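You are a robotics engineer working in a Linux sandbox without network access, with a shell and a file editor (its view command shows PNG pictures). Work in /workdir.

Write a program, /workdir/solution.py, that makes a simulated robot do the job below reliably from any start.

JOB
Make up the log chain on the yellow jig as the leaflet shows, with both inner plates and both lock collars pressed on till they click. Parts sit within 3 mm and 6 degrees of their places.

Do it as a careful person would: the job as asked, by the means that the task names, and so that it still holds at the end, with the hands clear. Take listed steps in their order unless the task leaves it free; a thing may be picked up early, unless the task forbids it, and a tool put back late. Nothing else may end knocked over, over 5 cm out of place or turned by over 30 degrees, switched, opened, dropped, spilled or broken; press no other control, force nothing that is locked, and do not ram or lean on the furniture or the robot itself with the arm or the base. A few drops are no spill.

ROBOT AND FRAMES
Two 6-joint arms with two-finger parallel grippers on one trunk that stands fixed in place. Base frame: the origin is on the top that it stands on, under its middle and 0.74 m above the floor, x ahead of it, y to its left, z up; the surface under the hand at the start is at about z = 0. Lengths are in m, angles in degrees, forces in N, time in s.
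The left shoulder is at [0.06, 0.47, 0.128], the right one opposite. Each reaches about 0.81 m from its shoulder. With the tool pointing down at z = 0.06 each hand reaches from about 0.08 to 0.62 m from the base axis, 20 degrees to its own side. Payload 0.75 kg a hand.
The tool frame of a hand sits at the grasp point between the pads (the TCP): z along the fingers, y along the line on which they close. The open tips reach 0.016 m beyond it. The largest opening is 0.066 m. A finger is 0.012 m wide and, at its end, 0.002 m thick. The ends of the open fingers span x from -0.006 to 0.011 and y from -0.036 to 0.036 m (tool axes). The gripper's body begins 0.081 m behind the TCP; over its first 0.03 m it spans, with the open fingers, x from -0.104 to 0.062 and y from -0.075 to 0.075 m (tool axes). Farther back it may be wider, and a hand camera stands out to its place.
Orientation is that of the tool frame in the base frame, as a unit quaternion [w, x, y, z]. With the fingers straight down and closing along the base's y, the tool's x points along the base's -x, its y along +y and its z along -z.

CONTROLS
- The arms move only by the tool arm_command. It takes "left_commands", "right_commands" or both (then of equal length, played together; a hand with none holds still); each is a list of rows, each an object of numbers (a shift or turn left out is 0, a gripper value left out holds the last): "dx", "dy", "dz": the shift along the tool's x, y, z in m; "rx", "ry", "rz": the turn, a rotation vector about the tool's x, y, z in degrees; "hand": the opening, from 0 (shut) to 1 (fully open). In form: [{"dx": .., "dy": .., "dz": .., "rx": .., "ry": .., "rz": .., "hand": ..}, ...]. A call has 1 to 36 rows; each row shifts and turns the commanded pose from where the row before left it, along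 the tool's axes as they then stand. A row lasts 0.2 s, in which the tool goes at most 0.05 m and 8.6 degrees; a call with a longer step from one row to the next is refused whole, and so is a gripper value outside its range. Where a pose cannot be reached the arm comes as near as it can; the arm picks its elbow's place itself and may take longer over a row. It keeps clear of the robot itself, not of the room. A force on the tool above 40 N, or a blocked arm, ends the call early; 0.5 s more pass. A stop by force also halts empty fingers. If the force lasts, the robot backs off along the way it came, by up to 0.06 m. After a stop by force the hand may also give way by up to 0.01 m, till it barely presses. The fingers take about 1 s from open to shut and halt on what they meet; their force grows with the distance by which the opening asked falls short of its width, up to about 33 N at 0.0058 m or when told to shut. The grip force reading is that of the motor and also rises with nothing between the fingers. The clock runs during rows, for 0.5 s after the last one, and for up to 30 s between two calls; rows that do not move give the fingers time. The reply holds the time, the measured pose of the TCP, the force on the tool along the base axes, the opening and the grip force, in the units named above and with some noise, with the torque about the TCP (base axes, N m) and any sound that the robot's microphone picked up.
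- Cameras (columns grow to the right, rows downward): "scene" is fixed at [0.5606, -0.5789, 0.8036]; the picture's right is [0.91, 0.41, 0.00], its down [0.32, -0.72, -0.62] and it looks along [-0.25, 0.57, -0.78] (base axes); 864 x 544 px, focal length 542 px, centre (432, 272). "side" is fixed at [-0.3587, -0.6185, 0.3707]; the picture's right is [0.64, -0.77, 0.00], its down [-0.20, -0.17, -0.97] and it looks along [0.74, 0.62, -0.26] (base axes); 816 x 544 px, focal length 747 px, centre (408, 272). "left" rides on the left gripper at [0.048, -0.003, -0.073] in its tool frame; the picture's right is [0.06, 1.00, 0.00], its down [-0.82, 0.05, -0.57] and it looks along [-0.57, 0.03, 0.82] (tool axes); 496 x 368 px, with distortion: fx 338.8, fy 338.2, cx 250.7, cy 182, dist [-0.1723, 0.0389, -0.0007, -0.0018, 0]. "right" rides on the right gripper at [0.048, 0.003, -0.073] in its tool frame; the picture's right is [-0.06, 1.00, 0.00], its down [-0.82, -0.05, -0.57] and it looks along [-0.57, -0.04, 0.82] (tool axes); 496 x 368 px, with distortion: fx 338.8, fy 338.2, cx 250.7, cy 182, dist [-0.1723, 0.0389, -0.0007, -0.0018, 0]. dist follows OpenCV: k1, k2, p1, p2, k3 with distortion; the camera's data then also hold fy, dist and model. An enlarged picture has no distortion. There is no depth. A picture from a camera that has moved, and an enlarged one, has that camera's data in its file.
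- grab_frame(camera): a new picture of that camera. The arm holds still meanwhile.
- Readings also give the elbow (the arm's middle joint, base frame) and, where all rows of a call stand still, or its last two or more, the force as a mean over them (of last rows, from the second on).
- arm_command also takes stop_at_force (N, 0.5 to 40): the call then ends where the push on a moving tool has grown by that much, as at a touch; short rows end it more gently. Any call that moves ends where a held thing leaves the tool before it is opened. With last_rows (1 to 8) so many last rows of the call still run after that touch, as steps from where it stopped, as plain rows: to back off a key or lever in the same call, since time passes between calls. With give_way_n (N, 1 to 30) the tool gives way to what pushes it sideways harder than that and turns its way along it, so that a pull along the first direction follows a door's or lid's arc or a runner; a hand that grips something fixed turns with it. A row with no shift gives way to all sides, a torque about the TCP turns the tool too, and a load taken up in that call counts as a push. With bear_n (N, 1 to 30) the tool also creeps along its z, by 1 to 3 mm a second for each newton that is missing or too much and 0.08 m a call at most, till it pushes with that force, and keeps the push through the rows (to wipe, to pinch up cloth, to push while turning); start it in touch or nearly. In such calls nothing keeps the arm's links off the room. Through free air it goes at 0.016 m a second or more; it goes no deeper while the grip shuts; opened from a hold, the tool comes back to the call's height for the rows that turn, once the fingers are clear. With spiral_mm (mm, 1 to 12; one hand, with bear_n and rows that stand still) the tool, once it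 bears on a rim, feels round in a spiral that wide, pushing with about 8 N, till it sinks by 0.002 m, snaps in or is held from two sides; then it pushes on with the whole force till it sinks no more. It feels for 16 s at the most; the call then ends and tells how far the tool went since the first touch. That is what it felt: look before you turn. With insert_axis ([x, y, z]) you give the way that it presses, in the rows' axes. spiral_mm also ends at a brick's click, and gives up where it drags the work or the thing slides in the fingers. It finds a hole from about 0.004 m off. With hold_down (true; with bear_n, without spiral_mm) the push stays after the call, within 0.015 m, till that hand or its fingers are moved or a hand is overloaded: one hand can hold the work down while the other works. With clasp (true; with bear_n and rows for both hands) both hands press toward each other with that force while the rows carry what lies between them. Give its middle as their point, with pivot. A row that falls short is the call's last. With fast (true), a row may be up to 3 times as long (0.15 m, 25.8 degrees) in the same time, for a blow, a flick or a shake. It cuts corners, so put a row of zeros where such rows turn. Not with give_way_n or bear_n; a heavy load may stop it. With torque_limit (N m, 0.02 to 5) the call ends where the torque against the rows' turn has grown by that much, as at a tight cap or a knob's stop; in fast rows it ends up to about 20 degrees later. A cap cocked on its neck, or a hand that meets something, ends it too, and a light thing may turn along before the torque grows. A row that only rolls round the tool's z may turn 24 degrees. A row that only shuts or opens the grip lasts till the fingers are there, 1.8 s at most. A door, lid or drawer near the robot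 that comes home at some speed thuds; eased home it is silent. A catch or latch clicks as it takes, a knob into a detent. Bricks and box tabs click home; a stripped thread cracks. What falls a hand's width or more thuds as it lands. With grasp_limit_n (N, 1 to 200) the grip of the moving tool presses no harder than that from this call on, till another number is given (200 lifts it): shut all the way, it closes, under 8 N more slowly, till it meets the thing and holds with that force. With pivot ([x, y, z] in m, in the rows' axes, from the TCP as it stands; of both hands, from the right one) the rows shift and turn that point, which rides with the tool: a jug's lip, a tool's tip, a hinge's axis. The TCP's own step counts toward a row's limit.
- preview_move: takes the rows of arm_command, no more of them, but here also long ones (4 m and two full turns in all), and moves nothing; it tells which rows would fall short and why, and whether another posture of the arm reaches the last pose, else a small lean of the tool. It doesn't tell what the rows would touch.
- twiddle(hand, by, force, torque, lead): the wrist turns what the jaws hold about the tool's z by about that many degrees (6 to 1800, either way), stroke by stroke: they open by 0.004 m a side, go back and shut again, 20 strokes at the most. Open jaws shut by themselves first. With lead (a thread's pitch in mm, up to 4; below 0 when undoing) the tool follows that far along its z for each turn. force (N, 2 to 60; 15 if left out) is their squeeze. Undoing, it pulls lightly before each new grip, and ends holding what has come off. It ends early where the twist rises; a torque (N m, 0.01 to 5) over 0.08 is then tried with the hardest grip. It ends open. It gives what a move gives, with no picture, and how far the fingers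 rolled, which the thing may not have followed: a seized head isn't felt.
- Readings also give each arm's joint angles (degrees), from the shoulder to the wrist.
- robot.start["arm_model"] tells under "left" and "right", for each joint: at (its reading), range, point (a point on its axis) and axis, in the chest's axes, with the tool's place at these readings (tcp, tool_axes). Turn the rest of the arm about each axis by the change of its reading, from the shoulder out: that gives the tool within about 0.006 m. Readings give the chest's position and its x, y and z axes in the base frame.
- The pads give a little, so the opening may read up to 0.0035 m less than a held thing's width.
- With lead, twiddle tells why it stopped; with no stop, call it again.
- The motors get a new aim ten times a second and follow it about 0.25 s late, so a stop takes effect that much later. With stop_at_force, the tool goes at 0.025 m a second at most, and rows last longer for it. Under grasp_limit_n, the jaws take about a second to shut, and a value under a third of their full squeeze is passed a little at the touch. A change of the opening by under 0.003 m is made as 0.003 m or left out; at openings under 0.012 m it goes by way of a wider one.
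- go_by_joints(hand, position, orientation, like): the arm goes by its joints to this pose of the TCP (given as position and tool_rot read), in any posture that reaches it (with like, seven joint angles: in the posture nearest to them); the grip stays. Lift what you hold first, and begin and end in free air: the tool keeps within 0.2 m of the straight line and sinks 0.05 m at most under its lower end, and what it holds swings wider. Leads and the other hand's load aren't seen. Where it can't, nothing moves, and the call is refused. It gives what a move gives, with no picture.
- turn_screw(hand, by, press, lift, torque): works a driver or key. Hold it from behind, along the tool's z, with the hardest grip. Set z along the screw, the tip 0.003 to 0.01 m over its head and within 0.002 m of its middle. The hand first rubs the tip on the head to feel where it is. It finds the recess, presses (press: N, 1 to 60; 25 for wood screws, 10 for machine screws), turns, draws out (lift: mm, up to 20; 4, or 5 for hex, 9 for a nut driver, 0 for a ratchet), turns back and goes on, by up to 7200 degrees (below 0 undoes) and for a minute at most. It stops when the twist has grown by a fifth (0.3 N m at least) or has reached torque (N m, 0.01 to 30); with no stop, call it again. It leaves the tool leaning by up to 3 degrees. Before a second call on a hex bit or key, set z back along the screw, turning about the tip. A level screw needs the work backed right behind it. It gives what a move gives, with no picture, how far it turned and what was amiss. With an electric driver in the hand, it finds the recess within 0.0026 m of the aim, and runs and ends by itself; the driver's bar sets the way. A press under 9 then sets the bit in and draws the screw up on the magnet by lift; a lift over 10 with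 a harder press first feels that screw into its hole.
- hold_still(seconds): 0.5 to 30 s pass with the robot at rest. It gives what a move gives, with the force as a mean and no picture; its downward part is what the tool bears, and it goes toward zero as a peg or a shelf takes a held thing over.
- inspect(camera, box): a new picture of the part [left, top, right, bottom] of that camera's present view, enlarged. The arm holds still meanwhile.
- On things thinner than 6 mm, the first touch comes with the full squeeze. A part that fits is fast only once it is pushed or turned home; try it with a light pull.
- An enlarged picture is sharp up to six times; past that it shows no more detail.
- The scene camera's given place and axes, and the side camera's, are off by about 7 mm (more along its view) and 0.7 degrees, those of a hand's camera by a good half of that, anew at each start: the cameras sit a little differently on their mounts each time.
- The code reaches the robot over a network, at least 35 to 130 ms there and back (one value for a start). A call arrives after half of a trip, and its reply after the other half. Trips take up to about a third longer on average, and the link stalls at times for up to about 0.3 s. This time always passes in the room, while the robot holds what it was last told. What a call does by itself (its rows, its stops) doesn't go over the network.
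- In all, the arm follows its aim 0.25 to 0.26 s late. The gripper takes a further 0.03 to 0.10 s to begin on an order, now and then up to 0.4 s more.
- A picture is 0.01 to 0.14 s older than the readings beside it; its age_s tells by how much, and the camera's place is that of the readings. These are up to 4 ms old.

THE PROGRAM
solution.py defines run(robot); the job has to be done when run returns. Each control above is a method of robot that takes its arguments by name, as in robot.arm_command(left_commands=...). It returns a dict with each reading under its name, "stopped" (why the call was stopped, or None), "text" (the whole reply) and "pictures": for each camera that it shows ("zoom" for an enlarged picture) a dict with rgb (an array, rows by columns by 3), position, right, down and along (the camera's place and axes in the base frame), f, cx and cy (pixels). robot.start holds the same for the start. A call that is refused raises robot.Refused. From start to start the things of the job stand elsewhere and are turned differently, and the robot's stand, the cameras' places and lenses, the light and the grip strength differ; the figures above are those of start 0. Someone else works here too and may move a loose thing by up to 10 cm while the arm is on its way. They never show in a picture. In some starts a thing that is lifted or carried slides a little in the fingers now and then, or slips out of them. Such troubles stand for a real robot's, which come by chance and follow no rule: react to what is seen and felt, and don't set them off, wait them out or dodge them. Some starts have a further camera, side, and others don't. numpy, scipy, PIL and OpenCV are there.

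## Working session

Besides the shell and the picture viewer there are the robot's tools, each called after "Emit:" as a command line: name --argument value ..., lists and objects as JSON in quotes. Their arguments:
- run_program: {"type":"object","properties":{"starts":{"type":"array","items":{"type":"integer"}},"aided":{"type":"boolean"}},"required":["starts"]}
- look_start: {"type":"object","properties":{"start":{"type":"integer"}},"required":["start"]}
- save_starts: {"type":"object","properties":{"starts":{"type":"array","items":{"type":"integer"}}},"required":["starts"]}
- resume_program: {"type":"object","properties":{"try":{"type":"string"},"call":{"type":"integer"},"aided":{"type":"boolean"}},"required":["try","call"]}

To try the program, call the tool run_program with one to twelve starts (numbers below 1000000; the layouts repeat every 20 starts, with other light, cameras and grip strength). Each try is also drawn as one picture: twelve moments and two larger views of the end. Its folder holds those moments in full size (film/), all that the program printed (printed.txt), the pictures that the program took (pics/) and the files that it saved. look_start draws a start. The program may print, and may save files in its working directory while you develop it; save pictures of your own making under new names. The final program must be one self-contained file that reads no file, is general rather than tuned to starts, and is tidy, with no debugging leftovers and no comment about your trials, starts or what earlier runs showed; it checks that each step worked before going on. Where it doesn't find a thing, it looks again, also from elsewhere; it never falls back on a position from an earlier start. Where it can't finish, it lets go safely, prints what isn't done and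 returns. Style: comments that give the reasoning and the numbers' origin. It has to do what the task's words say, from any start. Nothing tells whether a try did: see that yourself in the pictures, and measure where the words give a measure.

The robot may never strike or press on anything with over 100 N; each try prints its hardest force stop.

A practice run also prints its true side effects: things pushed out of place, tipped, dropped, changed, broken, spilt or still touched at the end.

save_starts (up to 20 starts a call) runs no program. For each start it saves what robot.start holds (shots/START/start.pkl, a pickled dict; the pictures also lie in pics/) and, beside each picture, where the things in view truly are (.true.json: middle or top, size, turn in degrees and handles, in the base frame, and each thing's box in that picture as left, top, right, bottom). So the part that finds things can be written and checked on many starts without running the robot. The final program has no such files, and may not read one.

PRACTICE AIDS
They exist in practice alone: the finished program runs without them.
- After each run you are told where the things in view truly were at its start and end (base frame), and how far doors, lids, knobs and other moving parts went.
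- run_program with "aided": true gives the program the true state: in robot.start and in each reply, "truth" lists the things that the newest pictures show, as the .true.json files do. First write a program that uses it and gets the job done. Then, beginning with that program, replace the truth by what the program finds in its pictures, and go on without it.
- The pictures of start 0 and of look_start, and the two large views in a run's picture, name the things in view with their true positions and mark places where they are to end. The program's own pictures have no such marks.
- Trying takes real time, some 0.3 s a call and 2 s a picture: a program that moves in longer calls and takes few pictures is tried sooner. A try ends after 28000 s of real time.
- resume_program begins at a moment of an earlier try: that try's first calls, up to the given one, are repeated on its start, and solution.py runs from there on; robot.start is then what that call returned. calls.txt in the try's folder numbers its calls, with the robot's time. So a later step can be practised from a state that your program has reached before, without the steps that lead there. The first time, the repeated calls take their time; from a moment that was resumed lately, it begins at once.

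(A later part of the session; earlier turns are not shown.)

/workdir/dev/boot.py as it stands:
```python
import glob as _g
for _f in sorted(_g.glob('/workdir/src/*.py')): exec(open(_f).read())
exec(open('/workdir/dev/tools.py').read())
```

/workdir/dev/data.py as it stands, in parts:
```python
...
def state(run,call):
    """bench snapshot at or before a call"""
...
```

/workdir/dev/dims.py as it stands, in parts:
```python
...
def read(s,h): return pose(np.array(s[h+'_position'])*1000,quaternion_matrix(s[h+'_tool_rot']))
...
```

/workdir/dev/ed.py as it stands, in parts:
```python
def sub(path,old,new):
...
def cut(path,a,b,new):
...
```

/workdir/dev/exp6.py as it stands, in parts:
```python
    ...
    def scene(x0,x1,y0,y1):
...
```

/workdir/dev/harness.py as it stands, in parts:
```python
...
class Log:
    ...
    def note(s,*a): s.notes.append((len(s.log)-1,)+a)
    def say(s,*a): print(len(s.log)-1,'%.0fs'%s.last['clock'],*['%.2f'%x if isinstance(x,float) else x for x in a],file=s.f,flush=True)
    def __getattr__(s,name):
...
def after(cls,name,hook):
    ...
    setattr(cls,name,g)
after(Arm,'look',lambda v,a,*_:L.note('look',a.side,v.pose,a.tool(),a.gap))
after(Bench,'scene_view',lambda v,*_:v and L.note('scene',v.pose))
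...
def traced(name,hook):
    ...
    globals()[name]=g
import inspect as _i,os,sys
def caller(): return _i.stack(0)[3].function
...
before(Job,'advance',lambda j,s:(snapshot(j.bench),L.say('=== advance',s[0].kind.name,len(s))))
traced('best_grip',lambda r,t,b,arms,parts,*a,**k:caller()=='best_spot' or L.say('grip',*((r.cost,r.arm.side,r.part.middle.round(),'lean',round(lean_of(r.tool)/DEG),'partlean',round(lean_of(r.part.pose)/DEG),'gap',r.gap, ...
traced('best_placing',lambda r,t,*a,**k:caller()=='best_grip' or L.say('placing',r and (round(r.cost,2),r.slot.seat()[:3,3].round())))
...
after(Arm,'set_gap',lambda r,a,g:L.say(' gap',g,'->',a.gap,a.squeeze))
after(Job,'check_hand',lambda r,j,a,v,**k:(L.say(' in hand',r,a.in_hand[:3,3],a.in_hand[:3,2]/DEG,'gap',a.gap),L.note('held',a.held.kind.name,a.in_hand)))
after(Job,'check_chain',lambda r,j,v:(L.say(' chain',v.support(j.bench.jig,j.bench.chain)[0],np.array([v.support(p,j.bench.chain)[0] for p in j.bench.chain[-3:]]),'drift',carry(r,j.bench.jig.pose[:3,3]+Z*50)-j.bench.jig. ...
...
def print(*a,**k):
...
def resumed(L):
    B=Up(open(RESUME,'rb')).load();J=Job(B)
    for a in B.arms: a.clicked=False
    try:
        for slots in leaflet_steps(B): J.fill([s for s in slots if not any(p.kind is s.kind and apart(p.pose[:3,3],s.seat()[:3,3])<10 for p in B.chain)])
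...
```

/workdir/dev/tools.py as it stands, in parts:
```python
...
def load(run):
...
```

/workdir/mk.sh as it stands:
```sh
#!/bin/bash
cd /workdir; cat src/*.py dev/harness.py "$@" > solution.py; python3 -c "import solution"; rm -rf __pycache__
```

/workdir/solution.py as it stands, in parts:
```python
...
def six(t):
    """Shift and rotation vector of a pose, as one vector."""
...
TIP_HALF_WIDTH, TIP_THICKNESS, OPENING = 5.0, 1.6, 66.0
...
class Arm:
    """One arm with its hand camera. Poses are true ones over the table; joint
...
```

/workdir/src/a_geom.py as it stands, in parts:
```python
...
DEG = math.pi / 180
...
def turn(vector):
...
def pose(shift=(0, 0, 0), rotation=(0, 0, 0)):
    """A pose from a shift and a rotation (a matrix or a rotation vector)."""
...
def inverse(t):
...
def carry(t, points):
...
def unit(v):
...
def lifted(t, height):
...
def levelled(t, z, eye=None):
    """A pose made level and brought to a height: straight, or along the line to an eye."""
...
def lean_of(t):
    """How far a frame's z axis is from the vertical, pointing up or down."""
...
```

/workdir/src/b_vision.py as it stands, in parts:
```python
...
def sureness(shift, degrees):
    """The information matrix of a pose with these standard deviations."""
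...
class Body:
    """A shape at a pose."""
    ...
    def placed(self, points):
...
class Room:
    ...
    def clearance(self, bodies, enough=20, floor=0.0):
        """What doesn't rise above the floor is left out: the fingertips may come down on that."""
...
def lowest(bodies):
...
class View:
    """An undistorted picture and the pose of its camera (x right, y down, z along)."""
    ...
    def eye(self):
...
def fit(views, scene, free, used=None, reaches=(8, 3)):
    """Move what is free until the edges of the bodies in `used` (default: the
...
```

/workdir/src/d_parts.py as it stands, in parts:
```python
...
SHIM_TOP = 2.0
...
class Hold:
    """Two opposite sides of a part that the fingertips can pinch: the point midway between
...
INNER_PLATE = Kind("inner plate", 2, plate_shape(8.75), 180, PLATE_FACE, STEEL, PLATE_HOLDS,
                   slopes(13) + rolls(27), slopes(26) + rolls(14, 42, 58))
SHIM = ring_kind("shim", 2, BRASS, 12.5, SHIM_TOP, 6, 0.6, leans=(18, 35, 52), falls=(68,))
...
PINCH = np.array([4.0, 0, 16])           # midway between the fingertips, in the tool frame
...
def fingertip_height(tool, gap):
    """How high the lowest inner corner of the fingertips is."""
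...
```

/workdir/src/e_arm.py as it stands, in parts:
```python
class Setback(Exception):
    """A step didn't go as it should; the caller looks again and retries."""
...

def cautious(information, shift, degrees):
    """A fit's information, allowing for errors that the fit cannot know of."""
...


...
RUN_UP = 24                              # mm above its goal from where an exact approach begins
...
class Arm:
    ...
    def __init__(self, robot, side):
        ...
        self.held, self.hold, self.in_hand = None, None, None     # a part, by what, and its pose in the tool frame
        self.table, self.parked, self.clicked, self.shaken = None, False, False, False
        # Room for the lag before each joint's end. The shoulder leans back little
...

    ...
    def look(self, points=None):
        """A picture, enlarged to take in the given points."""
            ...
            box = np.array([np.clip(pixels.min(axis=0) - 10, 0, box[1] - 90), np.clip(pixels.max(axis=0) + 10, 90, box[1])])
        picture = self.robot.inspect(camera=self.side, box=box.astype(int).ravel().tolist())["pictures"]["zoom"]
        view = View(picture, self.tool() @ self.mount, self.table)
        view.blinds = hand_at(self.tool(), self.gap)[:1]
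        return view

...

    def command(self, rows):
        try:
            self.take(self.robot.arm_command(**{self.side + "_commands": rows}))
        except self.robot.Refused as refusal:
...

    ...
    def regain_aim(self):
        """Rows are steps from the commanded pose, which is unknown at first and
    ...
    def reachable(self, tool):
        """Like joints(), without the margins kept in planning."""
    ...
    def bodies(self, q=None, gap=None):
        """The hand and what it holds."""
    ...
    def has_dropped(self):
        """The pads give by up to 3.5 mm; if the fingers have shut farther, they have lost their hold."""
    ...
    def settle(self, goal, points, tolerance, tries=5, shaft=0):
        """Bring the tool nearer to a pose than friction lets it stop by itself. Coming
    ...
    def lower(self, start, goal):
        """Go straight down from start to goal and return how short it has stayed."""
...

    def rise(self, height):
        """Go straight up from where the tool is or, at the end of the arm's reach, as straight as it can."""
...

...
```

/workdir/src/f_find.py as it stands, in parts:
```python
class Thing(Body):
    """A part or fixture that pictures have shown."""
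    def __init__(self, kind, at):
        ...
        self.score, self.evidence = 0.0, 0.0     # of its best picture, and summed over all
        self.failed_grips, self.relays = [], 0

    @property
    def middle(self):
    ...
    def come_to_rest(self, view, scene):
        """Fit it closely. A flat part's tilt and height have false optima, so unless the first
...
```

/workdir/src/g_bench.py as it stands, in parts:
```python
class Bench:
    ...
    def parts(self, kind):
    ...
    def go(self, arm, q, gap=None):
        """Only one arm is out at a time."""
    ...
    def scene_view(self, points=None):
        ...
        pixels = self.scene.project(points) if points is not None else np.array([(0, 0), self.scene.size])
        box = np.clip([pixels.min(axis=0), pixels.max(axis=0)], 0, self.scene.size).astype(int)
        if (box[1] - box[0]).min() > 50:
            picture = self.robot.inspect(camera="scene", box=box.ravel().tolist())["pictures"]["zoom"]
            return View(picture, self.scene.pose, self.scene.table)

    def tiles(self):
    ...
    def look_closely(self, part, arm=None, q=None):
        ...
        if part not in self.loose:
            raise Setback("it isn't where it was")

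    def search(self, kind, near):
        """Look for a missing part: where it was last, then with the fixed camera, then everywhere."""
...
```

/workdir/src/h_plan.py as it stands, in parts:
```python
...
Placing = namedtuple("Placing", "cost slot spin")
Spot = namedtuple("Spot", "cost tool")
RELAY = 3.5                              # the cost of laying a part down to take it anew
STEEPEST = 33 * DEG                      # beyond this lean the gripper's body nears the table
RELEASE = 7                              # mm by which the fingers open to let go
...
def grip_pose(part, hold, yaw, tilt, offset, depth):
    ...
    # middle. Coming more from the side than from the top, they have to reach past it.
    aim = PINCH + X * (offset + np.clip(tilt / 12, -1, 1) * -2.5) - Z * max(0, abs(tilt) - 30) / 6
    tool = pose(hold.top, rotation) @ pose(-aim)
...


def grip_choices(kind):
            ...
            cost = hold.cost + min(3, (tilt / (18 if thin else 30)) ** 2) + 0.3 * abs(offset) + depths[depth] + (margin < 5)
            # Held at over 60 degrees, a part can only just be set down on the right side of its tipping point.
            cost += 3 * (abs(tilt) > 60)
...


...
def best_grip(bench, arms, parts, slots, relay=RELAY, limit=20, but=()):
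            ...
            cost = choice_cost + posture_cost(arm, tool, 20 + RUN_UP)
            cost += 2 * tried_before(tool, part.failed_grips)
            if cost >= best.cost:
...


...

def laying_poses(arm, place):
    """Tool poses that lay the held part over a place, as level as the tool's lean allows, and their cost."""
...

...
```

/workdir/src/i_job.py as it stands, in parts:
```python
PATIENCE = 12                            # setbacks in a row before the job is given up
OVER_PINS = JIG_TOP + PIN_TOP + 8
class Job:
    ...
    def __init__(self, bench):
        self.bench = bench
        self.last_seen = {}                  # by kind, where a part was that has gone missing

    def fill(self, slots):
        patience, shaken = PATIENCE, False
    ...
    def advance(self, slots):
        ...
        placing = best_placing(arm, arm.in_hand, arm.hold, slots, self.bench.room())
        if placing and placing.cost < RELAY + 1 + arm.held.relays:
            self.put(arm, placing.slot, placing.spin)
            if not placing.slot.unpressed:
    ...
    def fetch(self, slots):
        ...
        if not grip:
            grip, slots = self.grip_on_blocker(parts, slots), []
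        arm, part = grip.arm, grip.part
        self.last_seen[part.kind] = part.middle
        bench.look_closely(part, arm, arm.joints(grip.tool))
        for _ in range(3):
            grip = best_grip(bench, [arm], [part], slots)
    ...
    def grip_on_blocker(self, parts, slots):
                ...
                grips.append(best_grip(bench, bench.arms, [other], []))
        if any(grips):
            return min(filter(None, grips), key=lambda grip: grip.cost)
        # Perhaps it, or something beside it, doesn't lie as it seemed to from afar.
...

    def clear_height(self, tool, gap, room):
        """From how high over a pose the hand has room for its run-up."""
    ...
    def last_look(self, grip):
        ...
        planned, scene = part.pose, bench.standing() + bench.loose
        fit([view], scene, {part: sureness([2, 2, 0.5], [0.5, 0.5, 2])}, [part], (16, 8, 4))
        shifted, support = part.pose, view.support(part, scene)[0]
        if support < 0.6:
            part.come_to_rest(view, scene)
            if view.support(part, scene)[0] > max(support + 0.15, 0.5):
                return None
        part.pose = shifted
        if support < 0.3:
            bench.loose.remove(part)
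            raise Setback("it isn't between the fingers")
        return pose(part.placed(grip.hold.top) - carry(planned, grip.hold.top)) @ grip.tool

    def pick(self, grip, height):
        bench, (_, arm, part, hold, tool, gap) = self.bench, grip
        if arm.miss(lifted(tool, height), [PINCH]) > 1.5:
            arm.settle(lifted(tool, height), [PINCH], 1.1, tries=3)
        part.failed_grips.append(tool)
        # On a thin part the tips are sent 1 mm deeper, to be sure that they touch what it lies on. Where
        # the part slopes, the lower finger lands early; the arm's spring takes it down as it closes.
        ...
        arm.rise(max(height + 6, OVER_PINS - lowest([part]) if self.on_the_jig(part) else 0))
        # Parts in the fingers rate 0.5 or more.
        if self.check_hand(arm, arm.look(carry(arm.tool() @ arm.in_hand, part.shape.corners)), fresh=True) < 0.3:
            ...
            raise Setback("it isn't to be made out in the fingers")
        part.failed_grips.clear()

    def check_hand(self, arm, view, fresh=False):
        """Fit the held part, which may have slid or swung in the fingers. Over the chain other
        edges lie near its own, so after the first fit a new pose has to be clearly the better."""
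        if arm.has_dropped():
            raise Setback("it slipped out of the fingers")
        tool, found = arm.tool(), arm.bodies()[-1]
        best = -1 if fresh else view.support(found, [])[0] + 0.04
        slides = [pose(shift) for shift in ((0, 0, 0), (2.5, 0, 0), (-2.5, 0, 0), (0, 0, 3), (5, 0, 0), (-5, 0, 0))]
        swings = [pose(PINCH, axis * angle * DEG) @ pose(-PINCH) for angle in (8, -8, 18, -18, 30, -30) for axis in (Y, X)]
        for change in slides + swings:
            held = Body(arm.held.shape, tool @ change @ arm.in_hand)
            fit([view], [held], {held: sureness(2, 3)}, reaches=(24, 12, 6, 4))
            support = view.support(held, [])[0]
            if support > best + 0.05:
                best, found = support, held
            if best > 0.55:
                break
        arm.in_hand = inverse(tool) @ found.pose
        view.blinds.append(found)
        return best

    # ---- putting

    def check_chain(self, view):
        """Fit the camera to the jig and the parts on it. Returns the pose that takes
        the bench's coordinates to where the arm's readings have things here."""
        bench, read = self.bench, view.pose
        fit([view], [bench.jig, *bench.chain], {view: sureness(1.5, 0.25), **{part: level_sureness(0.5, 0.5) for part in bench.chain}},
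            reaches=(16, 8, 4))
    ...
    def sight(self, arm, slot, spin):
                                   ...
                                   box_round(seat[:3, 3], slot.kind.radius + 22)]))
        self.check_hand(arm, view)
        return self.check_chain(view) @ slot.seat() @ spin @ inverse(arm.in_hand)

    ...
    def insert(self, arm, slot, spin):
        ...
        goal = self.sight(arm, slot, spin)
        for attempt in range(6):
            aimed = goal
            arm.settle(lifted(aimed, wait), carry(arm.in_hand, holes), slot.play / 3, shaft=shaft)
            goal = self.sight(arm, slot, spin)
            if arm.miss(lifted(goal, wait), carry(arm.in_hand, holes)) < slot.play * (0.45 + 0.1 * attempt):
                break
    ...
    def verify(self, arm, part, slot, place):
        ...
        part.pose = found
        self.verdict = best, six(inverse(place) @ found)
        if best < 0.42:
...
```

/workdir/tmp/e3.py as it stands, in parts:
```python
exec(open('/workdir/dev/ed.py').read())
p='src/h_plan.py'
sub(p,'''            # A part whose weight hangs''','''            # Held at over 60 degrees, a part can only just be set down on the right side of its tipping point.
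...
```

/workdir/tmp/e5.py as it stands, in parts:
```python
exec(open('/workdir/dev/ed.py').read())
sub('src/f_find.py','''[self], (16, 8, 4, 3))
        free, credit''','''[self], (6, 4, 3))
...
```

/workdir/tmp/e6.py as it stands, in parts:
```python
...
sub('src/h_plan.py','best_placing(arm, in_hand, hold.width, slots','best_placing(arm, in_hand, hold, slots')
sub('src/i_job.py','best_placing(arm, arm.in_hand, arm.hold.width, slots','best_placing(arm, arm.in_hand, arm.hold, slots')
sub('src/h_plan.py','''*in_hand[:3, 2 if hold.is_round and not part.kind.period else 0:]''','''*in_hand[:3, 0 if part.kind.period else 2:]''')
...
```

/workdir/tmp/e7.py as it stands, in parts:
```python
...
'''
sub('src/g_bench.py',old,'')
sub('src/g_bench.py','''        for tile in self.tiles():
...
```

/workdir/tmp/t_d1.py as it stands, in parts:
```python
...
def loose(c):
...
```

View /workdir/tmp/a.png

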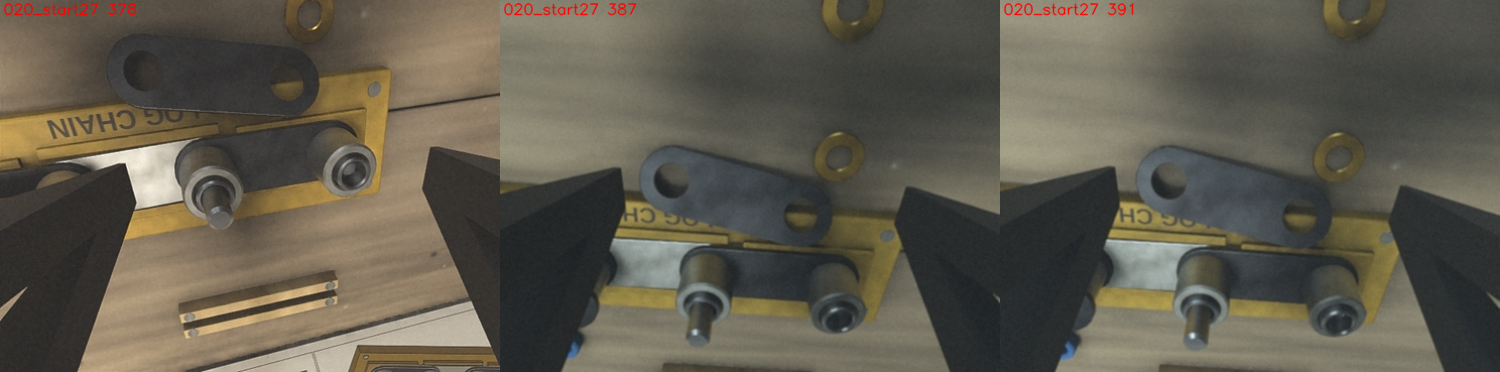

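```bash
cd /workdir; export OPENBLAS_NUM_THREADS=1; cp -r src old/src_020; cat dev/ed.py; cat > tmp/e1.py <<'E'
exec(open('/workdir/dev/ed.py').read())
# averaged pictures
sub('src/e_arm.py','''def cautious(''','''def photograph(robot, camera, box, at, table):
    """An enlarged view of a box. Wood alone gives a grain of about 0.6; from 1 on the camera's
    own begins to drown the edges of dark parts, so up to four pictures are averaged."""
    def take():
        return robot.inspect(camera=camera, box=box.astype(int).ravel().tolist())["pictures"]["zoom"]

    first = take()
    more = [take()["rgb"] for _ in range(min(3, int((View(first, at).grain - 0.8) / 0.2)))]
    return View({**first, "rgb": np.mean([first["rgb"], *more], axis=0).round().astype(np.uint8)}, at, table)


def cautious(''')
sub('src/e_arm.py','''        picture = self.robot.inspect(camera=self.side, box=box.astype(int).ravel().tolist())["pictures"]["zoom"]
        view = View(picture, self.tool() @ self.mount, self.table)
''','''        view = photograph(self.robot, self.side, box, self.tool() @ self.mount, self.table)
''')
sub('src/g_bench.py','''self.scene.size).astype(int)
        if (box[1] - box[0]).min() > 50:
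            picture = self.robot.inspect(camera="scene", box=box.ravel().tolist())["pictures"]["zoom"]
            return View(picture, self.scene.pose, self.scene.table)
''','''self.scene.size)
        if (box[1] - box[0]).min() > 50:
            return photograph(self.robot, "scene", box, self.scene.pose, self.scene.table)
''')
# wipe
sub('src/e_arm.py','''    def command(self, rows):
        try:
            self.take(self.robot.arm_command(**{self.side + "_commands": rows}))''','''    def command(self, rows, **how):
        try:
            self.take(self.robot.arm_command(**{self.side + "_commands": rows}, **how))''')
sub('src/e_arm.py','''    def rise(self, height):''','''    def wipe(self, shift, height):
        """Draw along what the fingertips rest on, bearing on it as it sinks, and come up by so much."""
        def rows(way, count):
            return [dict(zip(("dx", "dy", "dz"), (way @ self.tool()[:3, :3] / count / 1000).tolist()))] * count

        self.command([{}] * 3 + rows(shift, math.ceil(np.linalg.norm(shift) / 2.5)), bear_n=3)
        self.command(rows(Z * height, math.ceil(height / 12)))
        self.regain_aim()

    def rise(self, height):''')
sub('src/e_arm.py','''        self.table, self.parked,''','''        self.misfits = 0                     # setbacks since it was taken
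        self.table, self.parked,''')
# parts remember from where they were seen
sub('src/f_find.py','''        self.failed_grips, self.relays = [], 0
''','''        self.sight = Z                           # the way to the camera that last saw it closely
        self.failed_grips, self.relays = [], 0   # the tool's poses from its middle; how often it was laid down
''')
sub('src/g_bench.py','''            raise Setback("it isn't where it was")
''','''            raise Setback("it isn't where it was")
        part.sight = unit(view.eye - part.middle)
''')
sub('src/h_plan.py','''            cost += 2 * tried_before(tool, part.failed_grips)''','''            cost += 2 * tried_before(pose(-part.middle) @ tool, part.failed_grips)''')
sub('src/h_plan.py','''    aim = PINCH + X * (offset + np.clip(tilt / 12, -1, 1) * -2.5) - Z * max(0, abs(tilt) - 30) / 6''',
'''    aim = PINCH + X * (offset - np.clip(tilt / 12, -1, 1) * (3.5 if hold.height == SHIM_TOP else 2.5))
    aim -= Z * max(0, abs(tilt) - 30) / 6''')
sub('src/h_plan.py','''            # Held at over 60 degrees,''','''            # Where tilted fingertips meet a thin part with their raised side, they ride up over it.
            cost += 3 * (thin and tilt * offset > 0)
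            # Held at over 60 degrees,''')
sub('src/h_plan.py','''def laying_poses(''','''def drawing_ways(bench, room, part):
    """Shifts that draw a part on to the bare table without running it into anything: the cost of
    taking it from there, the shift, and how far the part sinks on the way."""
    touching = min(room.clearance([part]), 0) - 1
    for angle, length in itertools.product(range(0, 360, 30), (25, 50, 75)):
        shift = turn(Z * angle * DEG) @ X * length
        end = pose(shift) @ part.pose
        laid = Thing(part.kind, lifted(end, -lowest([part])) if is_toppled(part) else levelled(end, 0))
        if room.clearance([laid]) > 3 and all(room.clearance([Body(part.shape, pose(shift * share) @ part.pose)]) > touching
                                              for share in np.arange(5, length, 10) / length):
            grip = best_grip(bench, bench.arms, [laid], [], limit=12, but=[part])
            yield (grip.cost if grip else 12) + (20 - room.clearance([laid])) / 8 + length / 60, shift, part.middle[2] - laid.middle[2]


def is_toppled(part):
    return lean_of(part.pose) > 60 * DEG


def best_draw(bench, part):
    """How to set both fingertips on a part that can't be taken, and draw it to where it can."""
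    room, cloud = bench.room([part]), part.placed(part.shape.cloud)
    top = cloud[cloud[:, 2] > cloud[:, 2].max() - 1] if is_toppled(part) else part.placed(part.kind.face)
    touch = Hold(top.mean(axis=0), PRESSING_GAP if part.kind.period else 2 * part.kind.radius - 7, 0)
    tools = [grip_pose(Body(part.shape, pose()), touch, yaw, tilt, 0, 0) for yaw in range(0, 360, 15) for tilt in range(-30, 31, 10)]
    best = Draw(math.inf, *[None] * 4)
    for way_cost, shift, sinking in sorted(drawing_ways(bench, room, part), key=lambda way: way[0]):
        for arm, tool in itertools.product(bench.arms, tools):
            path = [pose((shift - Z * sinking) * share) @ tool for share in (0, 0.25, 0.5, 1)]
            cost = way_cost + max(posture_cost(arm, at, 20 + RUN_UP) for at in path[::3]) if way_cost < best.cost else math.inf
            if cost < best.cost:
                cost += max(crowding_cost(room, at, touch.width, fingertip_height(at, touch.width) + sinking) for at in path)
                best = min(best, Draw(cost, arm, tool, touch.width, shift), key=lambda draw: draw.cost)
    if not best.arm:
        raise Setback("no hand can get at it")
    return best


def laying_poses(''')
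sub('src/h_plan.py','''Spot = namedtuple("Spot", "cost tool")
''','''Spot = namedtuple("Spot", "cost tool")
Draw = namedtuple("Draw", "cost arm tool gap shift")
''')
J='src/i_job.py'
sub(J,'PATIENCE = 12 ','PATIENCE = 20 ')
sub(J,'''has gone missing
''','''has gone missing
        self.fumbles = 0                     # grips in a row that have failed
''')
sub(J,'''        if placing and placing.cost < RELAY + 1 + arm.held.relays:
''','''        if placing and placing.cost < RELAY + 1 + arm.held.relays and arm.misfits < 2:
            arm.misfits += 1
''')
sub(J,'''            grip, slots = self.grip_on_blocker(parts, slots), []
''','''            grip, slots = self.grip_on_blocker(parts, slots), []
        if not grip or self.fumbles >= 3:
            self.draw_out(grip.part if grip else min(parts, key=lambda part: part.relays))
            raise Setback("it can't be taken where it lies")
''')
cut(J,'''        if any(grips):
            return min(filter''','''    def clear_height''','''        return min(filter(None, grips), key=lambda grip: grip.cost, default=None)

    def draw_out(self, part):
        """Move a part over the table with the fingertips, unless a close look shows that it can be taken."""
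        bench = self.bench
        bench.look_closely(part)
        if self.fumbles < 3 and best_grip(bench, bench.arms, [part], []):
            return
        self.fumbles, part.relays = 0, part.relays + 1
        _, arm, tool, gap, shift = best_draw(bench, part)
        height = self.clear_height(tool, gap, bench.room())
        bench.go(arm, arm.reachable(lifted(tool, height + RUN_UP / 2)), gap)
        arm.settle(lifted(tool, height), [PINCH], 1.1, tries=3)
        arm.lower(lifted(tool, height), tool)
        part.pose = pose(shift) @ part.pose
        self.last_seen[part.kind] = part.middle
        arm.wipe(shift, height + 20)
        bench.look_closely(part, arm)

''')
cut(J,'''        fit([view], scene, {part: sureness([2, 2, 0.5]''','''        part.pose = shifted
        if support < 0.3:''','''        fit([view], scene, {part: sureness([2, 2, 0.5], [0.5, 0.5, 2])}, [part], (16, 8, 4))
        shifted, support = part.pose, view.support(part, scene)[0]
        if support < 0.6:
            # The picture before has told its distance worst, so it is sought along that line of sight.
            starts = [(support + 0.1, shifted)]
            for distance in (-8, -4, 4, 8):
                part.pose = pose(part.sight * distance) @ planned
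                fit([view], scene, {part: sureness(2, 3)}, [part], (16, 8, 4))
                starts.append((view.support(part, scene)[0], part.pose))
            part.pose = max(starts, key=lambda start: start[0])[1]
            part.come_to_rest(view, scene)
            if view.support(part, scene)[0] > max(support + 0.15, 0.5):
                return None
''')
sub(J,'''        part.failed_grips.append(tool)
''','''        part.failed_grips.append(pose(-part.middle) @ tool)
        self.fumbles += 1
''')
sub(J,'''        bench.loose.remove(part)
        arm.rise(max(height + 6''','''        arm.misfits = self.fumbles = 0
        bench.loose.remove(part)
        arm.rise(max(height + 6''')
cut(J,'''        # Parts in the fingers rate 0.5 or more.''','''        part.failed_grips.clear()''','''        if not self.check_hand(arm, arm.look(carry(arm.tool() @ arm.in_hand, part.shape.corners)), fresh=True):
            arm.lower(arm.tool(), lifted(tool, 1))
            self.let_go(arm, height)
            raise Setback("it isn't to be made out in the fingers")
''')
cut(J,'''    def check_hand(''','''    # ---- putting''','''    def check_hand(self, arm, view, fresh=False):
        """Fit the held part, which may have slid or swung in the fingers, and say whether it is made out. Over
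        the chain other edges lie near its own, so after the first fit a new pose has to be clearly the better."""
        if arm.has_dropped():
            raise Setback("it slipped out of the fingers")
        tool, found = arm.tool(), arm.bodies()[-1]
        best = -1 if fresh else view.support(found, [])[0] + 0.04
        slides = [pose(shift) for shift in ((0, 0, 0), (2.5, 0, 0), (-2.5, 0, 0), (0, 0, 3), (0, 0, 6), (5, 0, 0), (-5, 0, 0))]
        turns = [(0, y, z) for y in range(-32, 33, 8) for z in (range(-18, 19, 6) if arm.held.kind.period else (0,))]
        turns += [(x, 0, 0) for x in (8, -8, 18, -18, 30, -30)]
        swings = [pose(PINCH, np.array(angles) * DEG) @ pose(-PINCH) for angles in sorted(turns, key=np.linalg.norm)]
        for change in slides + swings:
            held = Body(arm.held.shape, tool @ change @ arm.in_hand)
            fit([view], [held], {held: sureness(2, 3)}, reaches=(24, 12, 6, 4))
            support = view.support(held, [])[0]
            if support > best + 0.05:
                best, found = support, held
            if best > 0.55:
                break
        self.held_rating = best
        # True fits rate 0.45 to 0.85, chance ones on what lies behind the part under 0.4.
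        if best < 0.42:
            return False
        arm.in_hand = inverse(tool) @ found.pose
        view.blinds.append(found)
        return True

''')
sub(J,'''        self.check_hand(arm, view)
        return self.check_chain''','''        if not self.check_hand(arm, view):
            raise Setback("it isn't to be made out in the fingers")
        return self.check_chain''')
sub(J,'slot.play / 3, shaft=shaft)','slot.play / 3, 4, shaft)')
sub(J,'(0.45 + 0.1 * attempt)','(0.45 + 0.2 * attempt)')
sub(J,'for attempt in range(6):','for attempt in range(5):')
H='dev/harness.py'
sub(H,"L.say(' in hand',r,","L.say(' in hand',j.held_rating,")
sub(H,"after(Arm,'look',","""def _photo(v,t,*a):
    n=len(L.log)-1;p=L.log[n][2]['pictures']['zoom'];p['rgb']=cv2.imencode('.png',v.rgb)[1]
    while L.log[n-1][0]=='inspect' and L.log[n-1][1]==L.log[n][1]: n-=1;L.log[n][2]['pictures']={}
after(Arm,'look',""")
sub(H,"import inspect as _i","traced('photograph',_photo)\ntraced('best_draw',lambda r,t,b,p:L.say('draw',p.kind.name,p.middle.round(),round(lean_of(p.pose)/DEG),r.cost,r.arm.side,'lean',round(lean_of(r.tool)/DEG),r.shift,'cpu',t))\nafter(Arm,'wipe',lambda r,a,*x:L.say(' wiped',a.tool()[:3,3]))\nimport inspect as _i")
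sub(H,"caller()=='best_spot' or","caller() in('best_spot','drawing_ways') or")
sub(H,"    for a in B.arms: a.clicked=False\n","    for a in B.arms: a.clicked=False;a.misfits=getattr(a,'misfits',0)\n    for p in B.loose+B.chain: p.sight=getattr(p,'sight',Z)\n")
E
python3 tmp/e1.py && cat > tmp/t_draw.py <<'E'
exec(open('/workdir/dev/boot.py').read());exec(open('dev/data.py').read())
import time
B=state('runs/020_start27',391);p=B.parts(INNER_PLATE)[0];t=time.time()
for w in sorted(drawing_ways(B,B.room([p]),p),key=lambda w:w[0]): print(w)
print(time.time()-t);d=best_draw(B,p);print(d.cost,d.arm.side,d.tool,d.shift,time.time()-t)
B=state('runs/020_start22',528);p=B.parts(SHIM)[0];t=time.time()
d=best_draw(B,p);print(p.middle,d.cost,d.arm.side,d.tool,d.shift,time.time()-t)
E
python3 tmp/t_draw.py
```

```text
def sub(path,old,new):
    path='/workdir/'+path;s=open(path).read(); assert s.count(old)==1,(path,old,s.count(old)); open(path,'w').write(s.replace(old,new))
def cut(path,a,b,new):
    path='/workdir/'+path;s=open(path).read(); assert s.count(a)==1,(a,s.count(a));i=s.index(a);j=s.index(b,i) if b else len(s); open(path,'w').write(s[:i]+new+s[j:])
(np.float64(5.331141472417195), array([-37.5 , -64.95,   0.  ]), np.float64(8.41910068268664))
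(np.float64(5.3771955698532325), array([-43.3, -25. ,   0. ]), np.float64(8.41910068268664))
(np.float64(7.029195293263589), array([-64.95, -37.5 ,   0.  ]), np.float64(8.41910068268664))
(np.float64(7.886928530434855), array([-25. , -43.3,   0. ]), np.float64(8.41910068268664))
0.3363959789276123
5.6248531859949855 left [[ -0.95   0.26  -0.17 219.11]
 [  0.25   0.97   0.04  66.62]
 [  0.17   0.    -0.98  28.19]
 [  0.     0.     0.     1.  ]] [-37.5  -64.95   0.  ] 0.8543517589569092
[123.58 -12.85   1.86] 5.392975652097997 right [[ -0.81  -0.5   -0.3  129.54]
 [ -0.47   0.87  -0.17  -9.41]
 [  0.34   0.    -0.94  17.93]
 [  0.     0.     0.     1.  ]] [50.  0.  0.] 15.194065570831299
```

```bash
cd /workdir; export OPENBLAS_NUM_THREADS=1; cat > tmp/e2.py <<'E'
exec(open('/workdir/dev/ed.py').read())
sub('src/i_job.py','self.held_rating = best','self.held_rating = best  # DEBUG')
sub('src/i_job.py','self.verdict = best, six(inverse(place) @ found)','self.verdict = best, six(inverse(place) @ found)  # DEBUG')
E
python3 tmp/e2.py; cat > dev/chaos.py <<'E'

import random
CHAOS=0.004
_cmd=Arm.command
def command(a,rows,**how):
    global RNG
    if 'RNG' not in globals(): RNG=random.Random(int(a.q[1]*1e7))
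    if a.held and not a.has_dropped() and not how and 'hand' not in rows[0]:
        for k in range(len(rows)):
            if RNG.random()<CHAOS and lowest(a.bodies()[-1:])>3:
                part=[dict(r) for r in rows[:k+2]];part[k]['hand']=min(1,(a.hold.width+8)/OPENING)
                L.arm_command(**{a.side+'_commands':part});a.take(L.arm_command(**{a.side+'_commands':[{'hand':0},{}]}))
                L.say('CHAOS drop',a.held.kind.name,a.tool()[:3,3].round(),a.gap)
                a.parked=False;a.regain_aim();a.shaken=True
                raise Setback('chaos')
    return _cmd(a,rows,**how)
Arm.command=command
E
cat > mkfinal.sh <<'E'
#!/bin/bash
cd /workdir; cat src/*.py | grep -v '# DEBUG' > solution.py; python3 -c "import solution"; rm -rf __pycache__
E
chmod +x mkfinal.sh; echo "RESUME='/workdir/runs/020_start27/state_391.pkl'" > tmp/res.py; ./mk.sh tmp/res.py; sed -n 388,394p runs/020_start27/calls.txt | cut -c1-150
```

```text
388 737.2 s arm_command
389 737.3 s inspect
390 740.9 s arm_command
391 741.0 s inspect
392 744.2 s arm_command
393 744.3 s inspect
394 747.6 s arm_command
```

```bash
cd /workdir; sed -i "s/s.last\['clock'\]/s.last.get('clock',0)/" dev/harness.py; ./mk.sh tmp/res.py
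```

```text
(no output)
```

Emit:
resume_program --try "020_start27" --call 391 --aided true

```text
start 27: the program ran to its end; ended at 1117 s after 271 calls; force stops 0; side effects: none; picture: runs/021_start27/film.png
truly, at the start (base frame, m): pin link middle [0.187, 0.218, 0.029], turned -5.0 degrees; bush link middle [0.208, 0.32, 0.017], turned 3.0 degrees; chain roller middle [0.301, 0.36, 0.013], turned 135.0 degrees; chain roller middle [0.163, 0.035, 0.013], turned 176.0 degrees; brass shim middle [0.13, 0.111, 0.001], turned 9.0 degrees; bush link middle [0.059, 0.317, 0.017], turned -117.0 degrees; chain roller middle [0.098, -0.111, 0.013], turned 6.0 degrees; chain roller middle [0.091, -0.166, 0.013], turned -51.0 degrees; brass shim middle [0.192, 0.119, 0.001], turned 127.0 degrees; spur plate middle [0.332, -0.21, 0.014], turned -90.0 degrees; inner plate middle [0.173, -0.214, 0.014], turned -94.0 degrees; lock collar middle [0.333, -0.039, 0.006], turned 99.0 degrees; inner plate middle [0.237, -0.211, 0.014], turned -77.0 degrees; lock collar middle [0.317, -0.29, 0.006], turned 175.0 degrees; leaflet middle [0.516, 0.118, 0.133], turned -89.0 degrees; wide washer middle [0.335, -0.4, 0.014], turned 90.0 degrees
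truly, at the end (base frame, m): pin link middle [0.255, 0.025, 0.041], turned 91.0 degrees; bush link middle [0.255, -0.041, 0.033], turned 90.0 degrees; chain roller middle [0.255, 0.124, 0.033], turned 106.0 degrees; chain roller middle [0.255, 0.057, 0.033], turned 150.0 degrees; brass shim middle [0.255, -0.008, 0.052], turned 94.0 degrees; bush link middle [0.254, 0.091, 0.033], turned -90.0 degrees; chain roller middle [0.255, -0.009, 0.033], turned 110.0 degrees; chain roller middle [0.255, -0.075, 0.033], turned -6.0 degrees; brass shim middle [0.254, 0.057, 0.052], turned 149.0 degrees; spur plate middle [0.267, 0.025, 0.055], turned -89.0 degrees; inner plate middle [0.255, -0.041, 0.049], turned -90.0 degrees; lock collar middle [0.255, -0.008, 0.063], turned 99.0 degrees; inner plate middle [0.254, 0.091, 0.049], turned 90.0 degrees; lock collar middle [0.254, 0.058, 0.063], turned -137.0 degrees; brass washer middle [0.335, -0.475, 0.014], turned 90.0 degrees; pilot drill middle [0.205, -0.44, 0.059], turned 90.0 degrees
inner plate: it isn't where it was
inner plate: it can't be taken where it lies
real 708 cpu 26
```

```bash
cd /workdir; export OPENBLAS_NUM_THREADS=1; head -50 runs/021_start27/trace.txt | sed 's/np.float64//g;s/array//g' | cut -c1-200; cat > tmp/t_x.py <<'E'
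exec(open('/workdir/dev/boot.py').read());exec(open('dev/data.py').read())
log=load('runs/021_start27')
for i,(n,k,r) in enumerate(log[:30]):
    if n=='arm_command' and 'bear_n' in k: print(i,r['text']);print(log[i-1][2]['left_position'],log[i+1][2]['left_position'])
print([ (i,round(View(r['pictures']['zoom'],np.eye(4)).grain,2),log[i-1][0]=='inspect') for i,(n,k,r) in enumerate(log) if n=='inspect' and r['pictures']][:30])
E
python3 tmp/t_x.py
```

```text
0 741s === advance inner plate 1
0 741s grip None cpu 0.09
0 741s grip None cpu 0.08
0 741s grip None cpu 0.08
3 742s  close [('shim', (0.54), 131.9, 109.0, 1.3, 0), ('shim', 0.7, 194.5, 116.9, 1.3, 0), ('inner ', 0.65, 215.6, 67.8, 10.6, 24)]
3 742s grip None cpu 0.07
3 742s draw inner plate [216.  68.  11.] 24 5.48 left lean 0 [-43.3 -25.    0. ] cpu 0.55
6 751s  settle 0.51
7 753s  lower short 3.90 miss 2.84 F [ 1.   0.8 10.3]
10 760s  wiped [172.94  48.32  42.17]
13 763s  close [('shim', 0.63, 131.6, 109.0, 1.3, 0), ('shim', (0.41), 194.0, 116.4, 1.3, 0), ('inner ', -0.28, 209.3, 66.3, 8.2, 23)]
13 763s !!! inner plate: it isn't where it was
13 763s === advance inner plate 1
13 763s grip None cpu 0.08
13 763s grip None cpu 0.08
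13 763s grip None cpu 0.08
16 769s  close [('shim', 0.63, 131.6, 109.0, 1.3, 0), ('shim', 0.63, 194.2, 116.9, 1.3, 0), ('inner ', 0.69, 208.4, 66.3, 9.3, 23)]
16 769s grip None cpu 0.08
16 769s draw inner plate [208.  66.   9.] 23 4.68 left lean 0 [-25.  -43.3   0. ] cpu 0.84
19 780s  settle 0.70
20 782s  lower short 3.75 miss 1.65 F [ 1.3 -0.3 11.7]
23 789s  wiped [178.23  24.21  44.57]
28 791s  close [('shim', 0.63, 131.6, 109.0, 1.3, 0), ('inner ', 0.68, 190.6, 41.3, 2.0, 0)]
28 791s !!! inner plate: it can't be taken where it lies
28 791s === advance inner plate 1
28 791s grip 1.78 left [191.  41.   2.] lean 0 partlean 0 gap 36.60 tips 0.00 q [-72.  38.  83.  -2.  60.   8.] cpu 0.05
33 794s  close [('shim', (0.41), 131.7, 109.6, 1.3, 0), ('inner ', 0.72, 190.5, 41.9, 2.0, 0), ('shim', -0.44, 186.5, 97.3, 1.3, 0)]
33 794s grip 1.83 left [191.  42.   2.] lean 0 partlean 0 gap 36.60 tips -0.00 q [-72.  38.  83.  -2.  60.   8.] cpu 0.04
37 805s  settle 0.43
39 805s  last look [-0.2   0.47  0.9 ]
40 808s  lower short 0.41 miss 1.67 F [1.2 0.3 5.1]
41 809s  gap 0 -> 31.00 30.4
44 811s  in hand 0.85 [ 3.46 -0.   14.71] [ -1.51  -0.62 -57.27] gap 31.00
44 811s placing ((0.02), ([257.,  88.,  47.]))
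46 816s  settle 1.72
49 816s  in hand 0.74 [ 3.46 -0.   14.71] [ -1.51  -0.62 -57.27] gap 31.00
49 816s  chain 0.61 [0.   0.72 0.68] drift [0.11 0.42 0.62] [ 0.26 -0.09 -0.04]
49 816s  sight off [ 1.75 -0.32 26.21  1.81 -0.32 25.84]
52 827s  settle 0.41
55 827s  in hand 0.59 [ 3.46 -0.   14.71] [ -1.51  -0.62 -57.27] gap 31.00
55 827s  chain 0.55 [0.   0.76 0.66] drift [0.16 0.28 0.47] [ 0.2  -0.12  0.03]
55 827s  sight off [ 0.09 -0.22  6.75 -0.02 -0.22  6.88]
59 832s  lower short 0.91 miss 0.25 F [ 1.1  1.  10.4]
60 834s  gap 38.60 -> 38.10 0.1
66 837s  chain 0.62 [0.   0.88 0.61] drift [ 0.39 -0.34  0.4 ] [-0.03 -0.11 -0.08]
66 837s  verify 0.70 [ 0.23 -0.22  0.  ] [ 0.    0.   -0.53]
66 837s === advance inner plate 1
66 837s press with left lean 0
68 842s  settle 2.19
70 842s  chain 0.53 [0.   0.   0.46] drift [ 0.09  0.45 -0.11] [ 0.13 -0.09  0.03]
8 clock: 758.3
left_position: [0.1769, 0.0569, 0.015]
left_tool_rot: [-0.016, -0.136, 0.991, 0.008]
left_force: [-1.7, 12.5, 9.0]
left_wrist_torque: [-0.07, 0.03, -0.06]
left_gripper_width: 0.0124
left_grasp_force: 0.1
left_joint angles: [73.4, 24.9, 0.0, 97.4, 2.0, 58.9, 87.9]
left_elbow: [0.1109, 0.297, 0.375]
right_position: [0.332, -0.4677, 0.2079]
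right_tool_rot: [0.002, 0.0, 1.0, 0.001]
right_force: [1.2, 0.0, -0.6]
right_wrist_torque: [0.02, -0.01, -0.03]
right_gripper_width: 0.066
right_grasp_force: 0.0
right_joint angles: [0.4, -16.4, 0.0, 111.2, 0.1, 85.1, 0.3]
right_elbow: [0.0319, -0.47, 0.433]
left joints allow a turn about the tool's z of: [260.0, -80.0]
chest position: [0.0001, -0.0, 0.1281]
chest axes: [[1.0, 0.0, 0.0001], [0.0, 1.0, 0.0], [-0.0001, 0.0, 1.0]]
[0.2171, 0.0733, 0.0311] [0.1711, 0.0561, 0.0399]
21 clock: 786.7
left_position: [0.1833, 0.0293, 0.0194]
left_tool_rot: [-0.013, 0.702, 0.712, -0.009]
left_force: [-0.5, 5.8, 4.9]
left_wrist_torque: [-0.01, -0.09, -0.06]
left_gripper_width: 0.0143
left_grasp_force: 0.3
left_joint angles: [73.6, 28.9, 0.0, 89.6, 1.9, 62.5, -16.4]
left_elbow: [0.1149, 0.281, 0.3619]
right_position: [0.3321, -0.468, 0.2082]
right_tool_rot: [0.002, 0.0, 1.0, 0.001]
right_force: [-0.1, 0.0, 0.2]
right_wrist_torque: [-0.02, -0.02, -0.01]
right_gripper_width: 0.066
right_grasp_force: 0.0
right_joint angles: [0.3, -16.5, 0.0, 111.2, 0.1, 85.1, 0.3]
right_elbow: [0.0319, -0.47, 0.433]
left joints allow a turn about the tool's z of: [160.0, -190.0]
chest position: [0.0001, -0.0, 0.1281]
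chest axes: [[1.0, 0.0, 0.0], [0.0, 1.0, 0.0], [0.0, 0.0, 1.0]]
[0.2061, 0.0681, 0.0296] [0.1772, 0.0307, 0.043]
[(3, 0.86, True), (13, 0.83, True), (16, 0.9, True), (28, 1.14, True), (33, 1.2, True), (39, 0.84, True), (44, 0.85, True), (49, 0.91, True), (55, 0.89, True), (66, 1.39, True), (70, 0.94, True), (84, 0.96, True), (87, 0.92, False), (93, 0.91, False), (97, 0.88, True), (101, 0.88, True), (111, 1.23, True), (114, 0.82, True), (117, 0.89, False), (122, 0.92, False), (126, 0.98, True), (132, 0.96, True), (142, 1.25, True), (148, 1.2, True), (152, 0.83, True), (157, 0.86, True), (162, 1.06, True), (167, 1.04, True), (176, 1.2, True), (180, 0.96, True)]
```

```bash
cd /workdir; sed -i 's/bear_n=3)/bear_n=5)/' src/e_arm.py; ./mk.sh dev/chaos.py
```

```text
(no output)
```

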